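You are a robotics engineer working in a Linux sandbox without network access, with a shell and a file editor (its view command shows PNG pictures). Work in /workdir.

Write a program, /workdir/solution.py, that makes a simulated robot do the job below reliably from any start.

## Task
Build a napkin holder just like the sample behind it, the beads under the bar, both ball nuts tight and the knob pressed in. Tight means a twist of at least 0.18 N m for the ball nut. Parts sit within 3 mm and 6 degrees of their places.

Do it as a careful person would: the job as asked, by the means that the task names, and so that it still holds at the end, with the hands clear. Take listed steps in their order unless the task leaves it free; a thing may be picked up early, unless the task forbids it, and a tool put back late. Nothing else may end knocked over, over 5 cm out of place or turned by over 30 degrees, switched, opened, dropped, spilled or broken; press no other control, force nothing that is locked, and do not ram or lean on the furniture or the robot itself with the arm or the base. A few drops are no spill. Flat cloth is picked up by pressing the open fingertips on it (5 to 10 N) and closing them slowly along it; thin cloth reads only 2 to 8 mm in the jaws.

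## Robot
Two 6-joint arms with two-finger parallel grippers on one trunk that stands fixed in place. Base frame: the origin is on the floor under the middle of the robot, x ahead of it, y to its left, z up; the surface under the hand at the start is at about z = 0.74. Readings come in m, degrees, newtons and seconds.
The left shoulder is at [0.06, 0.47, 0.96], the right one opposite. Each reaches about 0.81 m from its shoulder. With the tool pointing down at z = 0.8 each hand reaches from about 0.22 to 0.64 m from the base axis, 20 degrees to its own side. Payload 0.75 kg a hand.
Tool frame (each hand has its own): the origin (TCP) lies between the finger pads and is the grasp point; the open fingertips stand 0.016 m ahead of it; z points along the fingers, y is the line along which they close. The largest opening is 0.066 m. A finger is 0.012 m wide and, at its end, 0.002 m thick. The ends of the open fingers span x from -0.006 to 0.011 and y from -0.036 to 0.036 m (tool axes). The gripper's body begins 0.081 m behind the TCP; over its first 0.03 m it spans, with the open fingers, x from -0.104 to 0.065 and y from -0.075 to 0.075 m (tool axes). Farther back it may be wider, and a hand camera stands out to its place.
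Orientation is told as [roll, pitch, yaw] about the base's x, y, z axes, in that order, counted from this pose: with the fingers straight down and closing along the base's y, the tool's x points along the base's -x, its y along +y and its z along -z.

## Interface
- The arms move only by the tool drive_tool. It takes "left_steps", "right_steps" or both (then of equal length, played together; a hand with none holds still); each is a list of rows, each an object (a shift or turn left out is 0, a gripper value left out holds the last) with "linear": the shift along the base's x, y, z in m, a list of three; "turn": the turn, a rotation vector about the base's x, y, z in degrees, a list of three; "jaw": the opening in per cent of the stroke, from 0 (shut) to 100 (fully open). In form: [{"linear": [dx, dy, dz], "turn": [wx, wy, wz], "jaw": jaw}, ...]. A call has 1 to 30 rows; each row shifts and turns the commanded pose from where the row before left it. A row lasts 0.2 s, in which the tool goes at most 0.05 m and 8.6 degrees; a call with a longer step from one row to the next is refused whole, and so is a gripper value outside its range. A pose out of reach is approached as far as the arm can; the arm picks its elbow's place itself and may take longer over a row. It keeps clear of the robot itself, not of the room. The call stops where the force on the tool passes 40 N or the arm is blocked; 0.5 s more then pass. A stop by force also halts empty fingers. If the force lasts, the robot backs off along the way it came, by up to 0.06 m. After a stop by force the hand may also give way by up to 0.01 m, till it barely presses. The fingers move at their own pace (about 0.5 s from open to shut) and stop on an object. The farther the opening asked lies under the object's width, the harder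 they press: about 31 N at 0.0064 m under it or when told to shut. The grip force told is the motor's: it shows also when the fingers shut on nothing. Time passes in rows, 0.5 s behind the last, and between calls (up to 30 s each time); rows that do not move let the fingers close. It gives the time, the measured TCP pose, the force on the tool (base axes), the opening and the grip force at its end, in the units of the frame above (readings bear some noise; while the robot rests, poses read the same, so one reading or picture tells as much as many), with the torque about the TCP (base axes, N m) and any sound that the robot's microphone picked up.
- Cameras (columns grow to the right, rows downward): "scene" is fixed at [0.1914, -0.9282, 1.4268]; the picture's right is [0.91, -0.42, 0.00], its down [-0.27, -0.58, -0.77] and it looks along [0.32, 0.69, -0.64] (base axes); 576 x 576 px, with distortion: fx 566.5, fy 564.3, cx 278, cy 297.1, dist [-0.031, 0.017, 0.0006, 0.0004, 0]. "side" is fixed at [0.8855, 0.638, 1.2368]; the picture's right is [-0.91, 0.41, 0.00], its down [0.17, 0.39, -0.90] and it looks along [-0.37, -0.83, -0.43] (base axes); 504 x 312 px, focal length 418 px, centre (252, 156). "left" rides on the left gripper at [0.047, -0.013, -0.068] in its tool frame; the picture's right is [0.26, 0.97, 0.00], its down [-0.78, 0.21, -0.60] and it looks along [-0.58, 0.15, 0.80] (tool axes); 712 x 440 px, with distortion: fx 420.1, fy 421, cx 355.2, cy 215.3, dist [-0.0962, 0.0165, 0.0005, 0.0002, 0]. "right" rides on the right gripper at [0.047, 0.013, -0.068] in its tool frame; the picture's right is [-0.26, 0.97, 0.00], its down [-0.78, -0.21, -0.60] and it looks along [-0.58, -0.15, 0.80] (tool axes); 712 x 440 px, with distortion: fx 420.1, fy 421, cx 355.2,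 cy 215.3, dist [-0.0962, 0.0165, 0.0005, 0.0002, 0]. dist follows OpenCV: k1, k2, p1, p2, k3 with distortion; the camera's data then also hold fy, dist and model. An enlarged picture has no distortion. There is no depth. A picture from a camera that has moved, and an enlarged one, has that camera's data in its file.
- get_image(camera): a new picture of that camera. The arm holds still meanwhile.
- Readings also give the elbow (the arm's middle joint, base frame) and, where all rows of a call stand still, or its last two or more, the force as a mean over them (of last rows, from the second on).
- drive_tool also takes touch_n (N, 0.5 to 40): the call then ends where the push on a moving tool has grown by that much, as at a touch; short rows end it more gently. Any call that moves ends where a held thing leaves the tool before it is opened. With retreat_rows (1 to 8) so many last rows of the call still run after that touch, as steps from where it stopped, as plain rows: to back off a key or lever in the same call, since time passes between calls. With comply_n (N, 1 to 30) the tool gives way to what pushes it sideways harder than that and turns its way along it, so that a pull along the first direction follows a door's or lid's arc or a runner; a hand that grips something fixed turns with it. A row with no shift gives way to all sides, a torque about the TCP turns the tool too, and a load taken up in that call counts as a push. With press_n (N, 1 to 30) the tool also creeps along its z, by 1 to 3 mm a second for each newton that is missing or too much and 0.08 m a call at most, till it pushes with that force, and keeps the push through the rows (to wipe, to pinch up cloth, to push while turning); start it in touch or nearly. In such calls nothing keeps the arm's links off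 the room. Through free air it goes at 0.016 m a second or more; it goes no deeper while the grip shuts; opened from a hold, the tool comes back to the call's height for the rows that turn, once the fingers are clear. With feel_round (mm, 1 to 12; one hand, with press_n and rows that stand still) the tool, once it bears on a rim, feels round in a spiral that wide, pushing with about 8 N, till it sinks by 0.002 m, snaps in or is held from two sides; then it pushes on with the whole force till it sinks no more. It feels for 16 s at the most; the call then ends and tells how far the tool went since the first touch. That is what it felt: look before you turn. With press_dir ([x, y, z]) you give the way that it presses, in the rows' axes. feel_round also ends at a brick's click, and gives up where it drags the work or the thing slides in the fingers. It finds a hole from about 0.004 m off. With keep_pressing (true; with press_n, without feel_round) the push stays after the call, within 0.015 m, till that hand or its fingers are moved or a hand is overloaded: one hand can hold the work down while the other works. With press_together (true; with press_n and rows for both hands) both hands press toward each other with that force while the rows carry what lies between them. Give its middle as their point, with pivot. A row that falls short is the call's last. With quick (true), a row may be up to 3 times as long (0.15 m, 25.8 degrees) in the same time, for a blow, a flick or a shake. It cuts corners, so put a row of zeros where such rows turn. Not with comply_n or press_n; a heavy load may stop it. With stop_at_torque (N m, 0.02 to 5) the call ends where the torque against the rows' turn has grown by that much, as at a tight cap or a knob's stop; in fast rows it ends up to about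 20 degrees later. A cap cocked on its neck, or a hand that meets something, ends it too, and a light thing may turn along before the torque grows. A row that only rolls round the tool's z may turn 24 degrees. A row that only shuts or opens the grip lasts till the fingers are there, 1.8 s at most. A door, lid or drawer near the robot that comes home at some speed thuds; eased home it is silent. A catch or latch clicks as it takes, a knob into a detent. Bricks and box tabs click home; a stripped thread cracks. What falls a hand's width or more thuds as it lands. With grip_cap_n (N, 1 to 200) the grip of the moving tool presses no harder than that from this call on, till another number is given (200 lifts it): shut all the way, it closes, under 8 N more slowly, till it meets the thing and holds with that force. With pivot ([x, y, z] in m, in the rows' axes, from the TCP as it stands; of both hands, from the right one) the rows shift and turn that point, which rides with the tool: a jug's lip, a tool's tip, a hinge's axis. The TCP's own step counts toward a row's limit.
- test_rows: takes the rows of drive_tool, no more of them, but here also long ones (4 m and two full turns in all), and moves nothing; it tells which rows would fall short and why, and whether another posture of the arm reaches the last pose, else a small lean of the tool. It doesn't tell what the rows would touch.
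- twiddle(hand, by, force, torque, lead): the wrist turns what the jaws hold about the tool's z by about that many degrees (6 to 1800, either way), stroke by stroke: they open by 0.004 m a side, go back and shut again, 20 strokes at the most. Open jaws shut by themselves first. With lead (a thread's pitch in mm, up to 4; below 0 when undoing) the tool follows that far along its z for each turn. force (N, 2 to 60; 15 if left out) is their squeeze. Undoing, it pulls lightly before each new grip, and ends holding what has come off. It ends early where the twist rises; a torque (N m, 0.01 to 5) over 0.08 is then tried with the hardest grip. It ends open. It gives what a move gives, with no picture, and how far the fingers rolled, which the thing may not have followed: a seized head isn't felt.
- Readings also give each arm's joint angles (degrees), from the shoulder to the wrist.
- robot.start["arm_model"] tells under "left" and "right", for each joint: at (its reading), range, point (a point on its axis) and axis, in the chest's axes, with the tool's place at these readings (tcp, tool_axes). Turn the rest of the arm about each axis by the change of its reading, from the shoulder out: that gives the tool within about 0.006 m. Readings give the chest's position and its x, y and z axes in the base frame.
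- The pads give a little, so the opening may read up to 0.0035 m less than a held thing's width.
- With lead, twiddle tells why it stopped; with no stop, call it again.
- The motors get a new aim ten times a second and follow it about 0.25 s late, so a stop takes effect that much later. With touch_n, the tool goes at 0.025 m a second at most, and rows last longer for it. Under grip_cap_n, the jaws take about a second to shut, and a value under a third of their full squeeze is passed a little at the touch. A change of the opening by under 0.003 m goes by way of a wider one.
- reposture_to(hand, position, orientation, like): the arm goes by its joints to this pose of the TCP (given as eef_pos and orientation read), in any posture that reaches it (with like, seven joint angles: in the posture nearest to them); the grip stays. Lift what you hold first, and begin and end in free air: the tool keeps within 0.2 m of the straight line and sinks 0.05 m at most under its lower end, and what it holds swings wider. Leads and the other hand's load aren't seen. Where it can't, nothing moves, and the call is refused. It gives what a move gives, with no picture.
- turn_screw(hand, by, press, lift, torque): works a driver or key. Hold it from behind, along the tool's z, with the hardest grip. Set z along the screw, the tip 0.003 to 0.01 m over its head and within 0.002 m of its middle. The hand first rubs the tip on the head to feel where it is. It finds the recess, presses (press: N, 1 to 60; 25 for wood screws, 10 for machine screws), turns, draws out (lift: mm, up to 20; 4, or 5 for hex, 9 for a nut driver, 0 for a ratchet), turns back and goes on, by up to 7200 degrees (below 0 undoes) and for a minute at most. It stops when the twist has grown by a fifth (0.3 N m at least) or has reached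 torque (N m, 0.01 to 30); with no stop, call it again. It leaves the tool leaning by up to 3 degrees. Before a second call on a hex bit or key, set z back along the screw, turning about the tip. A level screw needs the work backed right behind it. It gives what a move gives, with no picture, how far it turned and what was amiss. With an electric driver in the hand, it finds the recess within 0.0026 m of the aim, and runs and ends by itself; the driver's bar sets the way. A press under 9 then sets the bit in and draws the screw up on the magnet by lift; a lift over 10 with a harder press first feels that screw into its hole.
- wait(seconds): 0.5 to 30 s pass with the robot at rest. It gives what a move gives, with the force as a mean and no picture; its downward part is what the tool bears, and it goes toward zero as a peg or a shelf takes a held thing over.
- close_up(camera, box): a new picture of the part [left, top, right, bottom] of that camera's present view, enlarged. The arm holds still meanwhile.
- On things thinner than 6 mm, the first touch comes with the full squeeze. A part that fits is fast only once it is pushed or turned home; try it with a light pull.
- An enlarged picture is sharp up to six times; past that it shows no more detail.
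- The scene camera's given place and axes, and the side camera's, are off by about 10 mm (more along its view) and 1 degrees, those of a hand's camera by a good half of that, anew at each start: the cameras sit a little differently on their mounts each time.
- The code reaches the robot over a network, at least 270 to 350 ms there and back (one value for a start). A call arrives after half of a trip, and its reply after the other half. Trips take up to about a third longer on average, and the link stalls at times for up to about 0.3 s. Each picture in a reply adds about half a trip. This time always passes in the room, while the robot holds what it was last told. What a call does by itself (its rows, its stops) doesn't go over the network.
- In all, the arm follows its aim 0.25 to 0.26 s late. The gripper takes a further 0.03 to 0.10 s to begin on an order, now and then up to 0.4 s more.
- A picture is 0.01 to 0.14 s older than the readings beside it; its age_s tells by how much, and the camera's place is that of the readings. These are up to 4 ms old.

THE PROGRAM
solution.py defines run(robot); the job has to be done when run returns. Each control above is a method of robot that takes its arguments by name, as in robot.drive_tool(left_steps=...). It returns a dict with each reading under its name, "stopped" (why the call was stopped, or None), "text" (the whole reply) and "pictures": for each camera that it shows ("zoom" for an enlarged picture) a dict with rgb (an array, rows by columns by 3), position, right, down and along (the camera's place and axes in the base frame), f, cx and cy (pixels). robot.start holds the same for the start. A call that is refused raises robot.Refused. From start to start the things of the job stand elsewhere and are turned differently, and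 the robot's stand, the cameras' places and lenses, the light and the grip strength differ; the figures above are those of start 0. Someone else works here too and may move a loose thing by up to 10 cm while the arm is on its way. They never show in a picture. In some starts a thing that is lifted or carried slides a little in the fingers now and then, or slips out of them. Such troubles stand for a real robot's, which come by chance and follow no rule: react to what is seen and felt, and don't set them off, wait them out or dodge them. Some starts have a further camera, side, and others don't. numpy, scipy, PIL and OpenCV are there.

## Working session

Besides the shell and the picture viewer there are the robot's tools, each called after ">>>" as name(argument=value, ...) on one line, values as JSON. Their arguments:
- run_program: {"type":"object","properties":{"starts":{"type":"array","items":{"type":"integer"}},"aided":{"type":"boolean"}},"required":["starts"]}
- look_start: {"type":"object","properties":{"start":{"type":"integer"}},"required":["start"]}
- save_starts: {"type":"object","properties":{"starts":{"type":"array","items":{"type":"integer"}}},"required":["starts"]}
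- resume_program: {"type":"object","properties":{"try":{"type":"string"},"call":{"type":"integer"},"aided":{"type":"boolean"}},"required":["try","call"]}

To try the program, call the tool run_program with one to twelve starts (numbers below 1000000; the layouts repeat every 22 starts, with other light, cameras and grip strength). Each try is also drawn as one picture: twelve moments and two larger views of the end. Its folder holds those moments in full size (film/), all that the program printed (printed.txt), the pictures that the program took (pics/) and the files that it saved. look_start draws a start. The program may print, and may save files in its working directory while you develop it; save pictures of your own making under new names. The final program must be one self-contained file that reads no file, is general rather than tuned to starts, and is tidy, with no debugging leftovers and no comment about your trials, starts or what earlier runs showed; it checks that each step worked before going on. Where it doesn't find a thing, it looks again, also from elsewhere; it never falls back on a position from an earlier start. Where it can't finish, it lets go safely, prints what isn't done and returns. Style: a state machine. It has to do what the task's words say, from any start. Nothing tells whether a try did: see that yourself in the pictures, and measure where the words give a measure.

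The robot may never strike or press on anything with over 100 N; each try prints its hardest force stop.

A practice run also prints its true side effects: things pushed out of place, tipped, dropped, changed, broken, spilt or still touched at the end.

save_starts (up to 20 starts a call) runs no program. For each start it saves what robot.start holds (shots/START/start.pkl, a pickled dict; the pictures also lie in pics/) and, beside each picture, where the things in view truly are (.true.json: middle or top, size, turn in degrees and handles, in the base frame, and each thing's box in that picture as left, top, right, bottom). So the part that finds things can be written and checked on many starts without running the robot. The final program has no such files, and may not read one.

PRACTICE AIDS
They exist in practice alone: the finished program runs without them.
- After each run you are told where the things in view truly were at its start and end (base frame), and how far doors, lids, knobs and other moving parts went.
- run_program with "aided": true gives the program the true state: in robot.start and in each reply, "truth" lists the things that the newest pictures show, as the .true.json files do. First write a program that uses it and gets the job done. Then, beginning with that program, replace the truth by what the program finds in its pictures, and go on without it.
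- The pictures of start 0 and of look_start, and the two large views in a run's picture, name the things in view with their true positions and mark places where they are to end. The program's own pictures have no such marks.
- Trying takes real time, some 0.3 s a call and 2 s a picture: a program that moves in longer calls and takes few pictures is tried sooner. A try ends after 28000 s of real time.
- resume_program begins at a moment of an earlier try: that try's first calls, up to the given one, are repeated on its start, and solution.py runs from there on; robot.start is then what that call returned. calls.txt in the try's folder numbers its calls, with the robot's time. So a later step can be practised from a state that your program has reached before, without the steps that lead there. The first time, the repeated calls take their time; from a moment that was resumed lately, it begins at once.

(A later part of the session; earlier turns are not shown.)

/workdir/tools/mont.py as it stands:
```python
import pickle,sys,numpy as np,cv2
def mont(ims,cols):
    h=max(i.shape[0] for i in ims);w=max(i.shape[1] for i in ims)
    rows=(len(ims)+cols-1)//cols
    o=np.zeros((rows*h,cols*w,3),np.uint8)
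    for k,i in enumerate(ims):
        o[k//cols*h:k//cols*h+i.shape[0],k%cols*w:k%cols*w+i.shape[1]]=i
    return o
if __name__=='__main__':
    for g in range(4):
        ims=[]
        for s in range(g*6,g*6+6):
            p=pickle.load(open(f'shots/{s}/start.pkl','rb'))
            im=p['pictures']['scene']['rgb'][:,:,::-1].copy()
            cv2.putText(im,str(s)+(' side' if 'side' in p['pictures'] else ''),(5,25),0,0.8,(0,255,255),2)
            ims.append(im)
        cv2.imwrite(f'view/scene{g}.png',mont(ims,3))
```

```bash
cd /workdir; cat src/c_shapes.py src/d_calibration.py src/e_arm.py src/dev_log.py
```

```text
# ---------------------------------------------------------------- the kit, in mm

TABLE_Z = 0.740
TRAY_Z = TABLE_Z + 16 * MM
BASE_Z = TABLE_Z + 18 * MM
ROD_X, ROD_TOP = 80 * MM, 93 * MM
HOLES_Y = vec(-60, -31, 31, 60) * MM
SLOT_Y = -70 * MM
RACK = [(x * MM, y * MM) for x in (-30, 40) for y in (-84, -28, 28, 84)]


def mm(*values):
    return np.array(values, float) * MM


def slot_holder(shape, y):
    shape.box(mm(-40, -7.4, 0) + vec(0, y, 0), mm(40, 7.4, 11.8) + vec(0, y, 0), bottom=False)
    for k in (-1, 1):
        for a, b, inward in ((mm(-35.5, 3.5 * k, 11.8), mm(35.5, 3.5 * k, 11.8), vec(0, -k, 0)),
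                             (mm(35.5 * k, -3.5, 11.8), mm(35.5 * k, 3.5, 11.8), vec(-k, 0, 0))):
            shape.line(a + vec(0, y, 0), b + vec(0, y, 0), UP, UP, darker=inward)
    return shape


def base_shape():
    shape = Shape().box(mm(-98, -78, -18), mm(98, 78, 0), bottom=False, step=0.004)
    for x in (-ROD_X, ROD_X):
        for y in HOLES_Y:
            shape.circle(vec(x, y, 0), 4 * MM, hole=True)
        shape.round(mm((2.75, 2), (2.75, 91.5), (1.8, 92.5)), (x, 0, 0), 0.002).post(2.9 * MM, 0, ROD_TOP, (x, 0, 0))
        shape.circle(vec(x, 0, 92.4 * MM), 1.8 * MM, n=10)
    return slot_holder(shape, SLOT_Y)


def tray_shape():
    return Shape().box(mm(-150, -120, -16), mm(150, 120, 0), bottom=False, step=0.004)


def spindle_shape():
    shape = Shape().round(mm((3, -41), (4, -40), (4, -30)))
    shape.round(mm((5.6, -30), (6.4, -28.5), (6.4, -26), (5.2, -20), (6.3, -12), (6.1, 0), (6.3, 11), (5.2, 21),
                   (6.4, 26), (6.4, 29.5), (5.6, 30.7))).round(mm((4, 30.7), (4, 39), (3, 40)))
    shape.circle(mm(0, 0, 30.7), 5.8 * MM, n=16).circle(mm(0, 0, -29.7), 6 * MM, facing=-1, n=16)
    shape.circle(mm(0, 0, 40), 3.2 * MM, n=12).circle(mm(0, 0, -41), 3.2 * MM, facing=-1, n=12)
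    return shape.post(6.2 * MM, -30 * MM, 30.5 * MM).post(3.9 * MM, -41 * MM, 40 * MM)


def bead_shape():
    shape = Shape().ball(mm(0, 0, 0), 9.2 * MM, -6 * MM, 6 * MM)
    for k in (-1, 1):
        shape.circle(mm(0, 0, 6 * k), 3.4 * MM, k, hole=True).circle(mm(0, 0, 6 * k), 6.9 * MM, k)
        shape.post(9.1 * MM, 0, 6 * MM * k, top_radius=7 * MM)
    return shape


def collar_shape():
    shape = Shape().round(mm((7.2, -4), (8, -3.2), (8, 3.2), (7.2, 4))).post(8 * MM, -4 * MM, 4 * MM)
    for k in (-1, 1):
        shape.circle(mm(0, 0, 4 * k), 3.4 * MM, k, hole=True).circle(mm(0, 0, 3.8 * k), 7.6 * MM, k, n=32)
    return shape


def strip_shape(half_length, half_width, holes):
    shape = Shape().box(mm(-half_length, -half_width, -6), mm(half_length, half_width, 6))
    for x, radius in holes:
        for k in (-1, 1):
            shape.circle(mm(x, 0, 6 * k), radius * MM, k, hole=True)
    return shape


def rail_shape():
    return strip_shape(75, 11, [(0, 3.6), (-31, 4.2), (31, 4.2), (-60, 4.2), (60, 4.2)])


def bar_shape():
    return strip_shape(94, 12, [(0, 3.6), (-80, 3.8), (80, 3.8)])


def plate_shape():
    return Shape().box(mm(-35, -3, -14), mm(35, 3, 14))


def nut_shape():
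    shape = Shape().ball(mm(0, 0, 0), 12 * MM, -11 * MM)
    for k in (-1, 1):
        shape.post(12 * MM, 0, 7 * MM * k, top_radius=9.7 * MM).post(9.7 * MM, 7 * MM * k, 11.5 * MM * k, top_radius=4 * MM)
    return shape


def knob_shape():
    shape = Shape().round(mm((7, 0), (7, 2), (4.5, 5), (4.5, 8), (9, 11), (10, 13), (10, 18), (8, 20)))
    return shape.circle(mm(0, 0, 20), 8 * MM).post(9.8 * MM, 11 * MM, 20 * MM).post(5 * MM, 0, 11 * MM)


def finger_edges(width):
    """The outline of the two fingers that their own camera sees, in the tool's axes."""
    shape = Shape()
    for k in (-1, 1):
        def at(x, y, z):
            return vec(x * MM, k * (width / 2 + y * MM), z * MM)
        inward, front = vec(0, -k, 0), vec(1, 0, 0)
        near, far, notch = at(7.61, 0.52, 18.39), at(-2.65, 0.52, 17.84), at(1.34, 2.19, -0.51)
        shape.line(near, far, inward, inward, 0.0005, -UP).line(far, at(-16.49, 4.12, -22.96), inward, inward, 0.0007, front)
        shape.line(at(7.61, 1.47, 18.39), at(15.58, 18.57, -21.24), front, front, 0.0007, inward)
        for a, b in ((near, at(15.32, 4.12, -21.25)), (notch, at(6.47, 4.44, -25.27)), (notch, at(-7.55, 4.44, -26.03))):
            shape.line(a, b, inward, inward, 0.001)
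    return shape


def finger_solid(width, k):
    corners = mm((7.6, 0.3, 18.4), (-2.7, 0.3, 18.2), (7.6, 1.8, 18.4), (-2.7, 1.8, 18.2),
                 (21, 6, -50), (-26, 6, -50), (21.5, 31, -50), (-26, 31, -50))
    return (corners + vec(0, width / 2, 0)) * vec(1, k, 1)


# ---------------------------------------------------------------- calibration


class Belief:
    """A joint Gaussian belief about named groups of numbers, fed with seen poses."""

    def __init__(self):
        self.mean, self.covariance, self.slots = np.zeros(0), np.zeros((0, 0)), {}

    def __getitem__(self, name):
        return self.mean[self.slots[name]]

    def reset(self, name, mean, sigma):
        if name not in self.slots:
            self.slots[name] = np.arange(len(mean)) + len(self.mean)
            self.mean = np.pad(self.mean, (0, len(mean)))
            self.covariance = np.pad(self.covariance, (0, len(mean)))
        slot = self.slots[name]
        self.mean[slot] = mean
        self.covariance[slot] = self.covariance[:, slot] = 0
        self.loosen(name, sigma)

    def loosen(self, name, sigma):
        self.covariance[self.slots[name], self.slots[name]] += np.square(sigma)

    def linearise(self, function, names, at=None):
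        """A pose as a function of the named groups: its value, and how it is nudged by each number of the belief."""
        values = (self.mean if at is None else at).copy()
        T = function(*(values[self.slots[name]] for name in names))
        J = np.zeros((6, len(values)))
        for i in np.concatenate([self.slots[name] for name in names]):
            values[i] += 1e-5
            other = function(*(values[self.slots[name]] for name in names))
            values[i] -= 1e-5
            turn = other[:3, :3] @ T[:3, :3].T
            J[:, i] = np.r_[other[:3, 3] - T[:3, 3], turn[2, 1], turn[0, 2], turn[1, 0]] / 1e-5
        return T, J

    def predict(self, function, names):
        T, J = self.linearise(function, names)
        return T, J @ self.covariance @ J.T

    def update(self, function, names, seen, noise, gate=math.inf, at=None):
        """Take in a seen value of the pose, unless it is too unlikely; tells how unlikely it was."""
        around = self.mean if at is None else at
        for _ in range(2 if at is None else 1):
            T, J = self.linearise(function, names, around)
            miss = difference(seen, T) - J @ (self.mean - around)
            S = np.linalg.inv(J @ self.covariance @ J.T + noise)
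            gain = self.covariance @ J.T @ S
            around = self.mean + gain @ miss
        surprise = float(miss @ S @ miss)
        if surprise < gate:
            self.mean = around
            keep = np.eye(len(around)) - gain @ J
            self.covariance = keep @ self.covariance @ keep.T + gain @ noise @ gain.T
        return surprise


def level_pose(place, z):
    return pose((place[0], place[1], z), rot_z(place[2]))


def camera_pose(picture):
    u, _, vt = np.linalg.svd(np.c_[picture["right"], picture["down"], picture["along"]])
    return pose(picture["position"], u @ vt)


def tool_reading(reply, hand):
    turn = Rotation.from_euler("xyz", reply[hand + "_orientation"], degrees=True).as_matrix()
    return pose(reply[hand + "_eef_pos"], turn @ TOOL_DOWN)


# ---------------------------------------------------------------- arms

DEAD_BAND = vec(0.27, 0.65, 0.6, 0.1, 0.2, 0.3) * DEG       # how far a joint's command must lead before it follows
RUN_UP = vec(0.9, 1.9, 2.0, 0.5, 0.9, 1.6) * DEG           # a swing of the command that surely crosses that band
GIVE = vec(0, 0.13, 0.2, 0.7, 0.6, 0) * DEG                # how far a joint sags for each N m
STROKE = 0.066


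class Arm:
    """One arm with its gripper and camera. Poses are true ones; joint angles are as the motors read them."""

    def __init__(self, robot, belief, hand):
        self.robot, self.belief, self.hand = robot, belief, hand
        start = robot.start
        self.kinematics = Kinematics(start["arm_model"][hand], start["chest position"])
        self.shoulder = self.kinematics.shoulder
        self.told_mount = inv(tool_reading(start, hand)) @ camera_pose(start["pictures"][hand])
        self.names = [hand + " offsets", hand + " stand", hand + " mount"]
        belief.reset(self.names[0], np.zeros(6), vec(1.2, 0.7, 0.7, 2.5, 2.5, 2.5) * DEG)
        belief.reset(self.names[1], np.zeros(6), np.r_[0.008, 0.005, 0.003, vec(0.4, 0.4, 0.01) * DEG])
        belief.reset(self.names[2], np.zeros(6), np.r_[0.005, 0.005, 0.007, vec(0.5, 0.5, 0.5) * DEG])
        self.held = None
        self.read(start)
        self.aim = self.q - self.sag(self.q)
        self.planned = self.q

    # what the readings mean

    def read(self, reply):
        told = self.kinematics.from_reading(reply[self.hand + "_joint angles"])
        self.q = self.agreed(told, tool_reading(reply, self.hand), 0.4)
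        self.width = reply[self.hand + "_gripper_width"]
        self.squeeze = reply[self.hand + "_finger_force"]
        self.force = np.array(reply[self.hand + "_force"], float)
        self.moment = np.array(reply[self.hand + "_moment"], float)

    def agreed(self, q, told_pose, share):
        """Joint angles between q and those of a told pose of the tool."""
        J = self.kinematics.jacobian(q) * vec(1, 1, 1, 0.25, 0.25, 0.25)[:, None]
        miss = difference(told_pose, self.kinematics.forward(q)) * vec(1, 1, 1, 0.25, 0.25, 0.25)
        return q + share * np.linalg.solve(J.T @ J + 1e-4 * np.eye(6), J.T @ miss)

    def sag(self, q):
        T, points, axes = self.kinematics.chain(q)
        torque = np.zeros(6)
        for centre, mass, last in (((points[1] + points[2]) / 2, 0.8, 2), ((points[2] + points[3]) / 2, 0.9, 3),
                                   (0.6 * points[3] + 0.4 * T[:3, 3], 0.9, 6)):
            arm = centre - points[:last]
            torque[:last] += 9.8 * mass * (arm[:, 0] * axes[:last, 1] - arm[:, 1] * axes[:last, 0])
        return GIVE * torque

    def stand(self, error):
        R = rot(error[3:])
        return pose(self.shoulder + error[:3] - R @ self.shoulder, R)

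    def tool_at(self, q):
        return self.stand(self.belief[self.names[1]]) @ self.kinematics.forward(q + self.belief[self.names[0]])

    def camera_function(self, q):
        return lambda offsets, stand, mount: (self.stand(stand) @ self.kinematics.forward(q + offsets)
                                              @ nudged(self.told_mount, mount))

    @property
    def T(self):
        return self.tool_at(self.q)

    @property
    def mount(self):
        return nudged(self.told_mount, self.belief[self.names[2]])

    def joints_for(self, T, slack=0.0):
        """The joint readings that put the tool at T, or None if it is out of easy reach."""
        q = self.kinematics.inverse(inv(self.stand(self.belief[self.names[1]])) @ T)
        if q is None:
            return None
        q = q - self.belief[self.names[0]]
        low = np.maximum(self.kinematics.low + 8 * DEG, vec(-100, -60, 27, -115, 14, -170) * DEG) - slack
        high = np.minimum(self.kinematics.high - 8 * DEG, vec(100, 64, 160, 115, 125, 170) * DEG) + slack
        return q if (q > low).all() and (q < high).all() else None

    # motion

    def send(self, steps, jaw=None, rest=0, **options):
        """Nudge the commanded pose by these steps, a row or more for each."""
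        rows, command = [], self.kinematics.forward(self.aim)
        for step in steps:
            pieces = math.ceil(max(norm(step[:3]) / 0.049, norm(step[3:]) / (8.5 * DEG), 1e-6))
            rows += [{"linear": (step[:3] / pieces).tolist(), "turn": (step[3:] / pieces / DEG).tolist()} for _ in range(pieces)]
            command = nudged(command, step)
        rows += [{} for _ in range(rest if rows else max(rest, 1))]
        if jaw is not None:
            rows[0]["jaw"] = float(np.clip(jaw / STROKE * 100, 0, 100))
        for first in range(0, len(rows), 30):
            reply = self.robot.drive_tool(**{self.hand + "_steps": rows[first:first + 30]}, **options)
            self.read(reply)
            if reply["stopped"]:
                break
        self.aim = self.kinematics.inverse(command)
        if reply["stopped"] or "press_n" in options or self.aim is None:
            self.lose_aim()
        return reply

    def lose_aim(self):
        """After the robot has changed its command by itself, tell it from how hard the tool is pushed."""
        self.planned = self.q
        self.aim = self.q - self.sag(self.q) - GIVE * 1.4 * (self.kinematics.jacobian(self.q)[:3].T @ self.force)

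    def drive(self, path, jaw=None, rest=0, run_up=None, **options):
        """Follow a joint path through free air, the command leading by the joints' sag and friction.

        With run_up, each joint comes to its last angle from the side that those signs give."""
        q = self.planned
        lag = np.clip(self.aim - q + self.sag(q), -DEAD_BAND, DEAD_BAND)
        aims = [self.aim]
        for target in path:
            lag = np.clip(lag + 12 * np.where(np.abs(target - q) > 0.02 * DEG, target - q, 0), -DEAD_BAND, DEAD_BAND)
            q = target
            aims.append(q - self.sag(q) + lag)
        if run_up is not None:
            lag = run_up * DEAD_BAND
            aims[-1:] = [q - self.sag(q) + lag - run_up * RUN_UP * share for share in (1, 1, 0.6, 0.25, 0)]
        commands = [self.kinematics.forward(aim) for aim in aims]
        reply = self.send([difference(b, a) for a, b in zip(commands, commands[1:])], jaw, rest, **options)
        if path and not reply["stopped"]:
            self.planned, self.aim = self.q, self.q - self.sag(self.q) + lag
        return reply

    def slide(self, shifts, jaw=None, rest=0, **options):
        """Shift the command without turning it, which the arm follows the most exactly."""
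        true = self.kinematics.jacobian(self.q + self.belief[self.names[0]])
        told = self.kinematics.jacobian(self.q)
        rates = rot(self.belief[self.names[1]][3:]) @ (true @ np.linalg.inv(told))[:3, :3]
        steps = [np.r_[np.linalg.solve(rates, shift), 0, 0, 0] for shift in shifts]
        planned = self.kinematics.inverse(nudged(self.kinematics.forward(self.planned), sum(steps, np.zeros(6))))
        self.planned = self.planned if planned is None else planned
        return self.send(steps, jaw, rest, **options)

    def straight(self, start, end, step=0.02):
        """The joint path of a straight move, or None where it leaves the arm's reach."""
        d = difference(end, start)
        n = math.ceil(max(norm(d[:3]) / step, norm(d[3:]) / (7 * DEG), 1e-6))
        path = [self.joints_for(nudged(start, d * (i + 1) / n), 4 * DEG) for i in range(n)]
        return None if any(q is None for q in path) else path

    def swing(self, start, end, step=0.04):
        """The joint path of a move by the joints, eased at its end."""
        samples = [self.kinematics.forward(start + (end - start) * s) for s in np.linspace(0, 1, 7)]
        rates = np.array([difference(a, b) for a, b in zip(samples, samples[1:])]) * 6
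        n = math.ceil(max(np.linalg.norm(rates[:, :3], axis=1).max() / step,
                          np.linalg.norm(rates[:, 3:], axis=1).max() / (7.6 * DEG), np.abs(end - start).max() / (12 * DEG), 1e-6))
        shares = np.r_[np.arange(1, n) / n, 1 - 0.3 / n, 1] if n > 1 else [1.0]
        return [start + (end - start) * s for s in shares]

    def sides(self, q, direction):
        """The way in which each joint turns as the tool goes on in that direction."""
        rates = np.linalg.solve(self.kinematics.jacobian(q), np.r_[direction, 0, 0, 0])
        return np.where(rates > -0.3, 1.0, -1.0)

    def settle(self, point, place, direction=-UP, within=0.0006, tries=3):
        """Bring that point of the tool so near the place, ready to go on in the direction; tells how near it got."""
        side = unit(np.cross(UP, place - self.shoulder))
        for attempt in range(tries + 1):
            miss = place - apply(self.T, point)
            error = norm(miss - 0.75 * direction * (miss @ direction))
            if error < within or attempt == tries:
                return error
            share = 1.0 if error > 0.001 else 0.75
            self.slide([miss * share - 0.015 * direction - 0.007 * side, np.zeros(3), 0.007 * side + 0.003 * direction]
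                       + [0.004 * direction] * 3, rest=1)
            self.planned = self.q


# ---------------------------------------------------------------- development recorder
import pickle as _pickle, time as _time, traceback as _traceback, os as _os


class Recorder:
    def __init__(self, robot):
        self._robot = robot
        self._file = open("log.pkl", "wb")
        self.Refused = robot.Refused
        self.start = robot.start
        self.count = 0
        self._dump("start", {}, robot.start)

    def _dump(self, name, kw, reply):
        r = dict(reply)
        r["pictures"] = {c: {**p, "rgb": cv2.imencode(".png", p["rgb"][:, :, ::-1], [cv2.IMWRITE_PNG_COMPRESSION, 1])[1]}
                         for c, p in reply.get("pictures", {}).items()}
        _pickle.dump((name, kw, r), self._file)
        self._file.flush()

    def note(self, tag, data):
        _pickle.dump(("note", tag, data), self._file)

    def __getattr__(self, name):
        def call(**kw):
            try:
                reply = getattr(self._robot, name)(**kw)
            except self.Refused as e:
                _pickle.dump(("refused", (name, kw), str(e)), self._file)
                raise
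            self.count += 1
            self._dump(name, kw, reply)
            return reply
        return call
```

```bash
cd /workdir; cat exp/common.py exp/e3.py; cat tools/build.sh tools/m.py tools/t_v.py tools/logs.py
```

```text
U6=np.array([1e3,1e3,1e3,1/DEG,1/DEG,1/DEG])
np.set_printoptions(linewidth=170,suppress=True,precision=2)
SH=dict(base=base_shape(),tray=tray_shape(),spindle=spindle_shape(),bead=bead_shape(),collar=collar_shape(),rail=rail_shape(),bar=bar_shape(),plate=plate_shape(),nut=nut_shape(),knob=knob_shape())
I4=np.eye(4)
class X:
    def __init__(s,robot):
        s.robot=robot; s.B=Belief(); s.L=Arm(robot,s.B,'left'); s.R=Arm(robot,s.B,'right'); s.arms=(s.L,s.R)
        s.z={'base':BASE_Z,'rack':TRAY_Z}; s.mem={'base':[(SH['base'],I4)],'rack':[(SH['tray'],I4)]+[(SH['spindle'],pose((x,y,.030))) for x,y in RACK]}
        s.n=0; s.log=open('out.txt','w')
    def p(s,*a): print(*a,file=s.log); s.log.flush()
    def init(s):
        tr=s.robot.start['truth']; s.truth=tr
        b=[t for t in tr if t['name']=='holder base'][0]
        s.B.reset('base',vec(*b['centre'][:2],b['yaw']*DEG),vec(.0005,.0005,.4*DEG))
        T=[t for t in tr if 'spindle' in t['name']]
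        c=np.mean([t['centre'] for t in T],0); P=np.array([t['centre'] for t in T])[:,:2]-c[:2]
        u=np.linalg.svd(P)[2][1]; u=u*np.sign(u[0])
        s.B.reset('rack',vec(c[0]-u[0]*.005,c[1]-u[1]*.005,math.atan2(u[1],u[0])),vec(.001,.001,.5*DEG))
        for a in s.arms:
            v=View(s.robot.start['pictures'][a.hand]); v.T=a.mount
            f=locate(v,[(finger_edges(a.width),I4)],I4,spread(.007,.6,v.T[:3,3],I4)); M,R=f.measurement()
            s.B.update(lambda m:v.T@inv(nudged(a.told_mount,m)),a.names[2:],M,R+spread(.0004,.25))
    def place(s,n): return level_pose(s.B[n],s.z[n])
    def blind(s,v,a,held=True):
        m=np.zeros(v.blind.shape,np.uint8)
        for k in(-1,1):
            P=finger_solid(a.width,k); P=np.array([p+(q-p)*t for p in P for q in P for t in(0,.4,.6,.75)])
            Lc=apply(inv(a.mount),P); Lc=Lc[Lc[:,2]>.012]
            cv2.fillConvexPoly(m,cv2.convexHull(np.clip(v.pixels(Lc),-3000,3000).astype(np.int32)),1)
        v.blind=cv2.dilate(m,np.ones((7,7),np.uint8))>0
    def look(s,a,marks=('base','rack'),tag=''):
        p=s.robot.get_image(camera=a.hand)['pictures'][a.hand]
        a.q=a.agreed(a.q,camera_pose(p)@inv(a.told_mount),.5)
        v=View(p); s.blind(v,a); cam=a.camera_function(a.q); out=[]
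        for n in marks:
            v.T=cam(*[s.B[k] for k in a.names])
            fn=lambda j,st,m,L,V=v.T:V@inv(cam(j,st,m))@level_pose(L,s.z[n])
            T,C=s.B.predict(fn,a.names+[n]); floor=spread(.0002,.04,v.T[:3,3],T)
            others=[(sh,s.place(o)@M,.002) for o in s.mem if o!=n for sh,M in s.mem[o]]+([(a.held[0],a.T@a.held[1],.003)] if a.held else [])
            if len(contour(v,s.mem[n],T,others)[0])<60: continue
            f=locate(v,s.mem[n],T,C*2+floor*4,others,wide=np.trace(C[:3,:3])>.002**2); M,R=f.measurement()
            if f.support>.5: out.append((n,round(f.support,2),f.count,round(s.B.update(fn,a.names+[n],M,R+floor,60))))
            else: out.append((n,round(f.support,2),f.count,'rej'))
        v.T=cam(*[s.B[k] for k in a.names]); s.n+=1
        s.p('look',s.robot.count,tag,out); s.robot.note('view',(a.hand,v.T,a.T,a.width,tag,s.place('base'),s.place('rack')))
        return v
    def travel(s,a,T,jaw=None,z=.95,ready=False):
        q=a.joints_for(T,4*DEG); assert q is not None,('unreachable',T[:3,3])
        path=[]; S=a.T; q0=a.q
        def raised(T):
            for zz in (z,z-.02,z-.04,z-.06):
                H=shifted(T,UP*max(0,zz-T[2,3]))
                if a.joints_for(H,4*DEG) is not None: return H
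            return T
        if S[2,3]<z-.005: path+=a.straight(S,raised(S),.035); q0=path[-1]
        H=raised(T); path+=a.swing(q0,a.joints_for(H,4*DEG))
        if H[2,3]>T[2,3]+1e-4: path+=a.straight(H,T,.03)
        r=a.drive(path,jaw,rest=1,run_up=a.sides(q,-UP) if ready else None)
        s.p('travel',(difference(a.T,T)*U6),r['stopped'] or '','t=%.0f'%r['time']); return r
    def line(s,a,T,step=.02,jaw=None,rest=1,tag='line',**kw):
        r=a.drive(a.straight(a.tool_at(a.planned),T,step),jaw,rest,**kw)
        s.p(tag,(difference(a.T,T)*U6),'F',a.force,'w %.1f'%(a.width*1e3),r['stopped'] or '',s.sound(r)); return r
    def sound(s,r): return {k:v for k,v in r.items() if k not in ('text','pictures','truth','stopped','time') and not k.startswith(('left','right','chest'))} or ''
    def settle(s,a,T,point=(0,0,0),within=.0006):
        n=s.robot.count; e=a.settle(point,apply(T,point),-UP,within); s.p('settle',s.robot.count-n,'calls',(difference(a.T@pose(point),T@pose(point))*U6))
    def view(s,a,target,yaw,tilt,lean,dist):
        Rc=tool_axes(yaw,tilt,lean)@a.mount[:3,:3]
        return pose(target-Rc@unit(vec(0,-0.15,1))*dist,Rc)@inv(a.mount)
    def hd(s,a,p): return math.atan2(p[1]-a.shoulder[1],p[0]-a.shoulder[0])
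    def survey(s,a,targets):
        for tg,views in targets:
            for dy,tilt,lean in views:
                for extra in (0,10,20):
                    T=s.view(a,tg,s.hd(a,tg)+dy*DEG,(tilt+extra)*DEG,lean*DEG,.29)
                    if a.joints_for(T) is not None and T[2,3]>.9: s.travel(a,T,z=.9); s.look(a); break
    def park(s,a):
        k=np.sign(a.shoulder[1]); s.travel(a,pose((.33,k*.40,1.03),tool_axes(0)))
    def zoom(s,cam,p,half):
        v=View(s.robot.start['pictures'][cam]); u=v.project(p)[0]; h=half*v.f[0]/norm(p-v.T[:3,3]); w=h*v.width/v.height
        box=[max(0,u[0]-w),max(0,u[1]-h),min(v.width,u[0]+w),min(v.height,u[1]+h)]
        try: s.robot.close_up(camera=cam,box=[int(b) for b in box])
        except s.robot.Refused as e: s.p(e)
    def grip(s,a,jaw=0,**kw):
        r=a.drive([],jaw,rest=2,**kw); s.p('grip w %.1f f %.1f'%(a.width*1e3,a.squeeze),'F',a.force,r['stopped'] or '',s.sound(r)); return r
    def inhand(s,a,v,sig=(.002,.0006,.003),turn=(1,3,1)):
        sh,M=a.held; W=v.T; v.T=a.mount
        f=locate(v,[(sh,I4)],M,spread(sig,turn),wide=False); v.T=W
        s.p('inhand',round(f.support,2),f.count,difference(f.T,M)*U6); a.held=(sh,f.T); s.robot.note('held',(a.hand,f.T)); return f
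    def find(s,a,v,kind,T,sig=.002,turn=(.3,.3,3),wide=True):
        f=locate(v,[(SH[kind],I4)],T,spread((sig,sig,.0007),turn),wide=wide); s.p('find',kind,round(f.support,2),f.count,difference(f.T,T)*U6); s.robot.note('found',(kind,f.T)); return f.T
    def tr(s,name,near):
        t=min([t for t in s.truth if t['name']==name],key=lambda t:norm(vec(*t['centre'][:2])-near)); return pose(t['centre'],rot_z(t['yaw']*DEG))
    def down(s,a,d,step=.004,**kw):
        n=math.ceil(abs(d)/step); return a.slide([-UP*d/n]*n,**kw)
    def pick(s,a,kind,P,dz,yaw,tilt,jaw,depth=.012,sig=.002,zoom=False,turn=(.3,.3,3),follow=False):
        def grasp(P): return pose(P[:3,3]+UP*dz,tool_axes(yaw+(wrap(yaw_of(P)-y0) if follow else 0),tilt))@pose((-.0025,0,-depth))
        y0=yaw_of(P)
        s.travel(a,shifted(grasp(P),UP*.035),jaw=jaw); v=s.look(a,tag='prepick'); P=s.find(a,v,kind,P,sig,turn)
        if zoom: s.hzoom(a,v,P[:3,3])
        G=grasp(P); H=shifted(G,UP*.02); a.drive([a.joints_for(H)],rest=1,run_up=a.sides(a.q,-UP)); s.settle(a,H,within=.001)
        s.down(a,a.T[2,3]-G[2,3],.005); s.p('at',difference(a.T,G)*U6)
        s.grip(a); a.held=(SH[kind],inv(a.T)@P); s.look(a,marks=(),tag='gripped')
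        s.line(a,shifted(a.T,UP*.015),.005,rest=0); s.line(a,shifted(a.T,UP*.05))
        v=s.look(a,tag='lifted'); s.inhand(a,v)
        if zoom:
            s.hzoom(a,v,(a.T@a.held[1])[:3,3])
            for cam in ('side','scene'): s.zoom(cam,(a.T@a.held[1])[:3,3],.04)
    def hzoom(s,a,v,p,k=3):
        u=v.project(p)[0]; w,h=v.width/k/2,v.height/k/2; u=np.clip(u,(w,h),(v.width-w,v.height-h))
        s.robot.close_up(camera=a.hand,box=[int(b) for b in (u[0]-w,u[1]-h,u[0]+w,u[1]+h)])
    def inhand(s,a,v,sig=(.001,.0005,.001),turn=(1,3,1)):
        sh,M=a.held; W=v.T; v.T=a.mount
        f=locate(v,[(sh,I4)],M,spread(sig,turn,vec(.0025,0,.014),M),wide=False); v.T=W
        s.p('inhand',round(f.support,2),f.count,difference(f.T,M)*U6); a.held=(sh,f.T); s.robot.note('held',(a.hand,f.T)); return f
    def hover(s,a,local,tipz,mouth,yaw=None,tilt=0,gap=.005):
        """local: seated pose in the base's frame; tipz: lowest point of the part; mouth: height over the seat of first touch"""
        def goal(dz):
            P=shifted(s.place('base')@local,UP*dz); M=a.held[1]
            if yaw is None: return P@inv(M)
            Rt=tool_axes(yaw,tilt); Rt=turn_between(Rt@M[:3,2],UP)@Rt
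            return pose(P[:3,3]-Rt@M[:3,3],Rt)
        s.travel(a,goal(mouth+gap+.008),z=.97); v=s.look(a,tag='preplace'); s.inhand(a,v)
        H=goal(mouth+gap); a.drive([a.joints_for(H,4*DEG)],rest=1,run_up=a.sides(a.q,-UP)); tip=apply(a.held[1],(0,0,tipz)); s.settle(a,H,tip); s.look(a,tag='above')
        seat=apply(goal(0),tip)
        def rep(tag,r): s.p(tag,(apply(a.T,tip)-seat)*1e3,'F',a.force,'w %.1f'%(a.width*1e3),r['stopped'] or '',[l for l in r['text'].split('\n') if not l.startswith(('left_','right_','chest','time','left joints','right joints'))],s.sound(r))
        return rep,lambda:(apply(a.T,tip)-seat)[2]
    def release(s,a,jaw,up=.06):
        s.grip(a,jaw); a.held=None; a.lose_aim(); s.line(a,shifted(a.T,UP*up)); s.look(a,tag='after')
    def press(s,a,top,yaw,tilt,forces):
        T=pose(top+UP*.008,tool_axes(yaw,tilt))@pose((-.0025,0,-.018)); s.travel(a,T,jaw=0,ready=True,z=.9); s.settle(a,T,within=.001); s.look(a,tag='prepress')
        for f in forces:
            r=a.slide([],rest=5,press_n=f,press_dir=[0,0,-1]); s.p('press',f,(apply(a.T,(.0025,0,.018))-top)*1e3,a.force,r['stopped'] or '',[l for l in r['text'].split('\n') if not l.startswith(('left_','right_','chest','time','left joints','right joints'))],'t',r['time'])
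        s.line(a,shifted(a.T,UP*.05)); s.look(a,tag='after')
def run(robot):
    robot=Recorder(robot); x=X(robot); x.init(); L,R=x.L,x.R
    mode=int(_os.getcwd().split('start')[-1])//22
    Bs=x.place('base'); views=[(0,0,0),(50,10,0),(-40,10,-10)]
    x.park(L); x.survey(R,[(Bs[:3,3],views+[(90,-10,0)])]); x.park(R)
    sx=1 if norm(apply(Bs,(.08,0,0))-L.shoulder)<norm(apply(Bs,(-.08,0,0))-L.shoulder) else -1
    by=yaw_of(Bs)
    def along(a,p,ks=(-3,-1,1,3)): return min([by+k*math.pi/2 for k in ks],key=lambda y:abs(wrap(y-x.hd(a,p))))
    if mode!=1: x.survey(L,[(x.place('rack')[:3,3],[(0,0,0),(60,0,0),(-50,-10,10)]),(Bs[:3,3],views[:2])])
    if mode==0:
        for idx,y in zip((4,5,0,1),sorted(HOLES_Y,key=lambda y:-apply(Bs,(sx*ROD_X,y,0))[0])):
            P=x.place('rack')@pose((*RACK[idx],.030)); tilt=20*DEG
            x.mem['rack']=[m for m in x.mem['rack'] if norm(m[1][:2,3]-RACK[idx])>1e-4]
            x.pick(L,'spindle',P,.010,x.hd(L,P[:3,3]),tilt,.028,sig=.0005,zoom=idx==4)
            loc=pose((sx*ROD_X,y,.030)); yaw=x.hd(L,(Bs@loc)[:3,3])+.2
            rep,h=x.hover(L,loc,-.041,.011,yaw,tilt)
            rep('down',x.down(L,h()-.005)); rep('down',x.down(L,.004)); x.look(L,tag='down')
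            x.release(L,.026,.04); x.mem['base'].append((SH['spindle'],loc))
            x.press(L,(x.place('base')@loc)[:3,3]+UP*.040,yaw,tilt,(8,14,20,28) if idx in(4,0) else (22,))
        x.park(L)
        P=x.tr('top rail',(.349,-.385)); x.pick(R,'rail',P,0,wrap(yaw_of(P),math.pi),0,.04,zoom=True,follow=True)
        x.park(R)
    if mode==1:
        rod=apply(Bs,(-sx*ROD_X,0,0))
        x.pick(R,'nut',pose((.270,-.243,.767)),0,x.hd(R,(.27,-.243)),0,.045,sig=.006,zoom=True)
        rep,h=x.hover(R,pose((-sx*ROD_X,0,.093+.011-.012)),-.011,.012,x.hd(R,rod)); 
        for k in range(3): rep('down',x.down(R,.004))
        x.look(R,tag='down')
        for k in range(4):
            r=robot.twiddle(hand='right',by=1800,lead=1.0,torque=.25); R.read(r); R.lose_aim(); rep('twiddle t=%.0f'%r['time'],r); x.look(R,tag='tw')
            if k==0: x.p(r['text'])
        x.release(R,.05)
        x.zoom('side',rod+UP*.08,.04)
        x.park(R)
    if mode==2:
        P=x.tr('teal bead',(.306,.263)); x.pick(L,'bead',P,0,x.hd(L,P[:3,3]),0,.036,zoom=True)
        loc=pose((sx*ROD_X,0,.006)); rep,h=x.hover(L,loc,-.006,.093,x.hd(L,(Bs@loc)[:3,3]),0)
        rep('down',x.down(L,.012)); x.look(L,tag='down'); rep('down',x.down(L,.05,.008)); rep('down',x.down(L,h()-.008,.006)); rep('down',x.down(L,.008)); x.look(L,tag='down'); x.release(L,.03,.1)
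        P=x.tr('name plate',(.5,.2)); x.pick(L,'plate',P,.007,wrap(yaw_of(P)+1,math.pi)-1,0,.026,zoom=True,follow=True)
        x.park(L)
        P=x.tr('teal weight bar',(.5,.2)); x.pick(R,'bar',P,0,wrap(yaw_of(P)-1,math.pi)+1,0,.04,zoom=True,follow=True)
        loc=min([pose((0,0,.018),rot_z(k*math.pi)) for k in(0,1)],key=lambda M:norm(difference(Bs@M@inv(R.held[1]),R.T)[3:]))
        rep,h=x.hover(R,loc,-.006,.081)
        rep('down',x.down(R,.012)); x.look(R,tag='down'); rep('down',x.down(R,.04,.008)); rep('down',x.down(R,h()-.008,.006)); rep('down',x.down(R,.008)); x.look(R,tag='down'); x.release(R,.04,.1)
        x.mem['base'].append((SH['bar'],loc))
        x.pick(R,'knob',pose((.268,-.314,.756)),.014,x.hd(R,(.27,-.314)),0,.045,sig=.006,zoom=True)
        x.park(R)
#!/bin/bash
# build.sh [dev file]: without an argument, the final program
cd /workdir
if [ -z "$1" ]; then cat src/[a-z]_*.py > solution.py; else cat src/[a-z]_*.py src/dev_log.py "$@" > solution.py; fi
python3 -c "import ast;ast.parse(open('/workdir/solution.py').read())"
import sys,cv2,numpy as np,os
sys.path.insert(0,'/workdir/tools')
from mont import mont
# usage: m.py out cols scale files...
out,cols,sc=sys.argv[1],int(sys.argv[2]),float(sys.argv[3])
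ims=[]
for f in sys.argv[4:]:
    im=cv2.imread(f)
    im=cv2.resize(im,None,fx=sc,fy=sc,interpolation=cv2.INTER_CUBIC if sc>1 else cv2.INTER_AREA)
    cv2.putText(im,os.path.basename(f)[:-4],(3,14),0,0.5,(0,255,255),1)
    ims.append(im)
cv2.imwrite('/workdir/view/'+out+'.png',mont(ims,cols))
from lib import *
import sys
# t_v.py run out cols scale tags...   draws looks with these tags
def looks(run):
    out=[]; last=None; held={}
    for name,kw,r in load(run):
        if name=='get_image': last=r['pictures'][kw['camera']]
        if name=='note' and kw=='view': out.append([last,*r,None])
        if name=='note' and kw=='held': out[-1][-1]=r[1]
    return out
if __name__=='__main__':
    run,o,cols,sc=sys.argv[1:5]; sc=float(sc); ims=[]; Ls=looks(run)
    for i,(p,h,Tc,Tt,w,tag,B,Rk,held) in enumerate(Ls):
        if tag in sys.argv[5:] or str(i) in sys.argv[5:]:
            v=View(dec(p)); v.T=Tc
            im=draw(v,[(base_shape(),np.eye(4))],B,sc=sc,gamma=.7)
            if held is not None and os.environ.get('K'): im=draw(v,[(globals()[os.environ['K']+'_shape'](),np.eye(4))],Tt@held,im=im,col=(255,0,255),sc=sc)
            cv2.putText(im,f'{i} {tag}',(3,16),0,.6,(0,255,255),1); ims.append(im)
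    cv2.imwrite(f'/workdir/view/{o}.png',mont(ims,int(cols)))
import pickle,cv2,numpy as np
def load(run):
    f=open(f'/workdir/runs/{run}/log.pkl','rb'); out=[]
    while True:
        try: out.append(pickle.load(f))
        except Exception: break
    return out
def dec(p):
    p=dict(p); p['rgb']=np.ascontiguousarray(cv2.imdecode(p['rgb'],1)[:,:,::-1]); return p
def pics(run):
    last=None; out=[]
    for name,kw,r in load(run):
        if name in('note','refused'): continue
        if 'time' in r: last=r
        for c,p in r['pictures'].items():
            out.append((kw.get('camera',c),dec(p),last))
    return out
```

```bash
cd /workdir; python3 tools/m.py a 3 0.8 runs/011_start28/pics/{017,027,028,029,059}_zoom.png; cat runs/011_start28/out.txt; ls runs/011_start28/pics runs/011_start28
```

```text
travel [-0.56  0.36 -0.7   0.29 -0.09  0.08]  t=2
travel [-0.74  1.31 -3.34 -0.47 -0.   -0.06]  t=5
look 3  [('base', 0.92, 488, 0), ('rack', 0.93, 264, 5)]
travel [ 0.58 -0.46  0.24  0.35 -0.21  0.05]  t=9
look 5  [('base', 0.97, 563, 0), ('rack', 0.86, 609, 6)]
travel [ 0.47 -0.8   1.16  0.48  0.26  0.24]  t=13
look 7  [('base', 0.93, 507, 2)]
travel [-1.35  0.83  0.56  0.37 -0.13  0.03]  t=19
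look 9  [('base', 0.93, 463, 2), ('rack', 0.93, 223, 5)]
travel [ 1.19 -0.25 -0.54  0.18 -0.4  -0.13]  t=24
travel [-0.96 -1.93 -3.26 -0.51  0.34  0.49]  t=28
look 12 prepick [('base', 0.99, 118, 10)]
find nut 1.0 64 [-0.91 -3.42  4.02 -0.    0.    0.11]
settle 0 calls [ 0.1  -0.2   0.59 -0.29 -0.   -0.46]
at [-0.53  0.34  1.29 -0.24  0.06 -0.51]
grip w 23.5 f 23.9 F [0.  0.  1.2]  
look 17 gripped []
line [ 0.25  2.    3.13  0.18 -0.17 -0.23] F [-0.5 -1.1 -2.1] w 23.5  
line [-1.35  0.03  0.05  0.28  0.06 -0.16] F [ 0.7 -0.4 -3. ] w 23.5  
look 20 lifted [('base', 0.92, 251, 2)]
inhand 1.0 43 [ 1.34  2.53 -0.84  0.25 -0.31  0.01]
travel [ 0.53  0.19 -1.2   0.16 -0.17  0.54]  t=44
look 25 preplace [('base', 0.98, 198, 3)]
inhand 0.94 43 [ 0.37 -0.12 -0.04 -0.02 -0.11 -0.01]
settle 3 calls [ 0.52  0.42  0.21 -0.15  0.18 -0.29]
look 30 above [('base', 0.96, 200, 1)]
down [ 0.91  1.42 16.48] F [0.7 0.2 6.7] w 23.5  [] 
down [ 2.4   2.9  15.18] F [2.1 0.6 7. ] w 23.5  [] 
down [ 3.73  4.18 13.32] F [3.6 1.9 7. ] w 23.5  [] 
look 34 down [('base', 0.97, 207, 2)]
twiddle t=125 [-0.09  1.75  6.77] F [ 0.8  1.1 -0.1] w 57.4  ['fingers rolled: 424.0', 'strokes: 8'] {'fingers rolled': 424.0, 'strokes': 8}
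look 36 tw [('base', 0.94, 133, 9)]
time: 124.6
left_eef_pos: [0.3281, 0.4027, 1.0283]
left_orientation: [0.3, -0.2, 0.1]
left_force: [0.2, -0.6, 0.3]
left_mean force: [0.08, -0.05, -0.01]
left_moment: [0.0, -0.02, 0.01]
left_gripper_width: 0.066
left_finger_force: 0.1
left_joint angles: [14.4, -15.3, 0.0, 112.3, -0.3, 82.9, 14.5]
left_elbow: [0.0388, 0.4719, 1.2673]
right_eef_pos: [0.3961, -0.1491, 0.87]
right_orientation: [-2.5, -1.2, -106.1]
right_force: [0.8, 1.1, -0.1]
right_mean force: [1.43, 0.79, 0.25]
right_moment: [-0.04, 0.05, 0.04]
right_gripper_width: 0.0574
right_finger_force: 0.1
right_joint angles: [43.0, 29.4, 0.0, 84.7, 1.7, 68.3, 148.4]
right_elbow: [0.2054, -0.3321, 1.1925]
chest position: [-0.0002, 0.0, 0.96]
chest axes: [[1.0, 0.0, 0.0], [0.0, 1.0, 0.0], [0.0, 0.0, 1.0]]
fingers rolled: 424.0
strokes: 8
twiddle t=206 [  3.27   1.25 -14.22] F [-0.5 -0.6  1.5] w 66.2  ['fingers rolled: 541.0', 'strokes: 5'] {'fingers rolled': 541.0, 'strokes': 5}
look 38 tw [('base', 0.72, 96, 69)]
twiddle t=276 [  4.11   0.45 -40.24] F [0.5 0.4 3.8] w 14.9 the grip shut on nothing ['fingers rolled: 2.0', 'strokes: 2', 'stopped: the grip shut on nothing'] {'fingers rolled': 2.0, 'strokes': 2}
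look 40 tw [('base', 0.48, 63, 'rej')]
twiddle t=318 [  2.86  -0.51 -41.38] F [-1.  -1.6  0.3] w 10.9 the grip shut on nothing ['fingers rolled: 160.0', 'strokes: 3', 'stopped: the grip shut on nothing'] {'fingers rolled': 160.0, 'strokes': 3}
look 42 tw [('base', 0.1, 115, 'rej')]
grip w 49.4 f 0.0 F [-0.6 -1.   0.7]  
line [-0.18 -2.32 -3.74 -0.78  0.28  0.04] F [-0.7 -1.3 -2.4] w 49.4  
look 45 after [('base', 0.24, 171, 'rej')]
travel [-2.38  0.46  1.34 -0.18 -0.23  0.29]  t=327
runs/011_start28:
calls.txt
film
film.png
log.pkl
out.txt
pics
printed.txt
solution.py

runs/011_start28/pics:
000_left.json
000_left.png
000_right.json
000_right.png
000_scene.json
000_scene.png
000_side.json
000_side.png
004_right.json
004_right.png
006_right.json
006_right.png
009_right.json
009_right.png
012_right.json
012_right.png
016_right.json
016_right.png
017_zoom.json
017_zoom.png
022_right.json
022_right.png
026_right.json
026_right.png
027_zoom.json
027_zoom.png
028_zoom.json
028_zoom.png
029_zoom.json
029_zoom.png
032_right.json
032_right.png
038_right.json
038_right.png
043_right.json
043_right.png
046_right.json
046_right.png
049_right.json
049_right.png
052_right.json
052_right.png
055_right.json
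055_right.png
058_right.json
058_right.png
059_zoom.json
059_zoom.png
```

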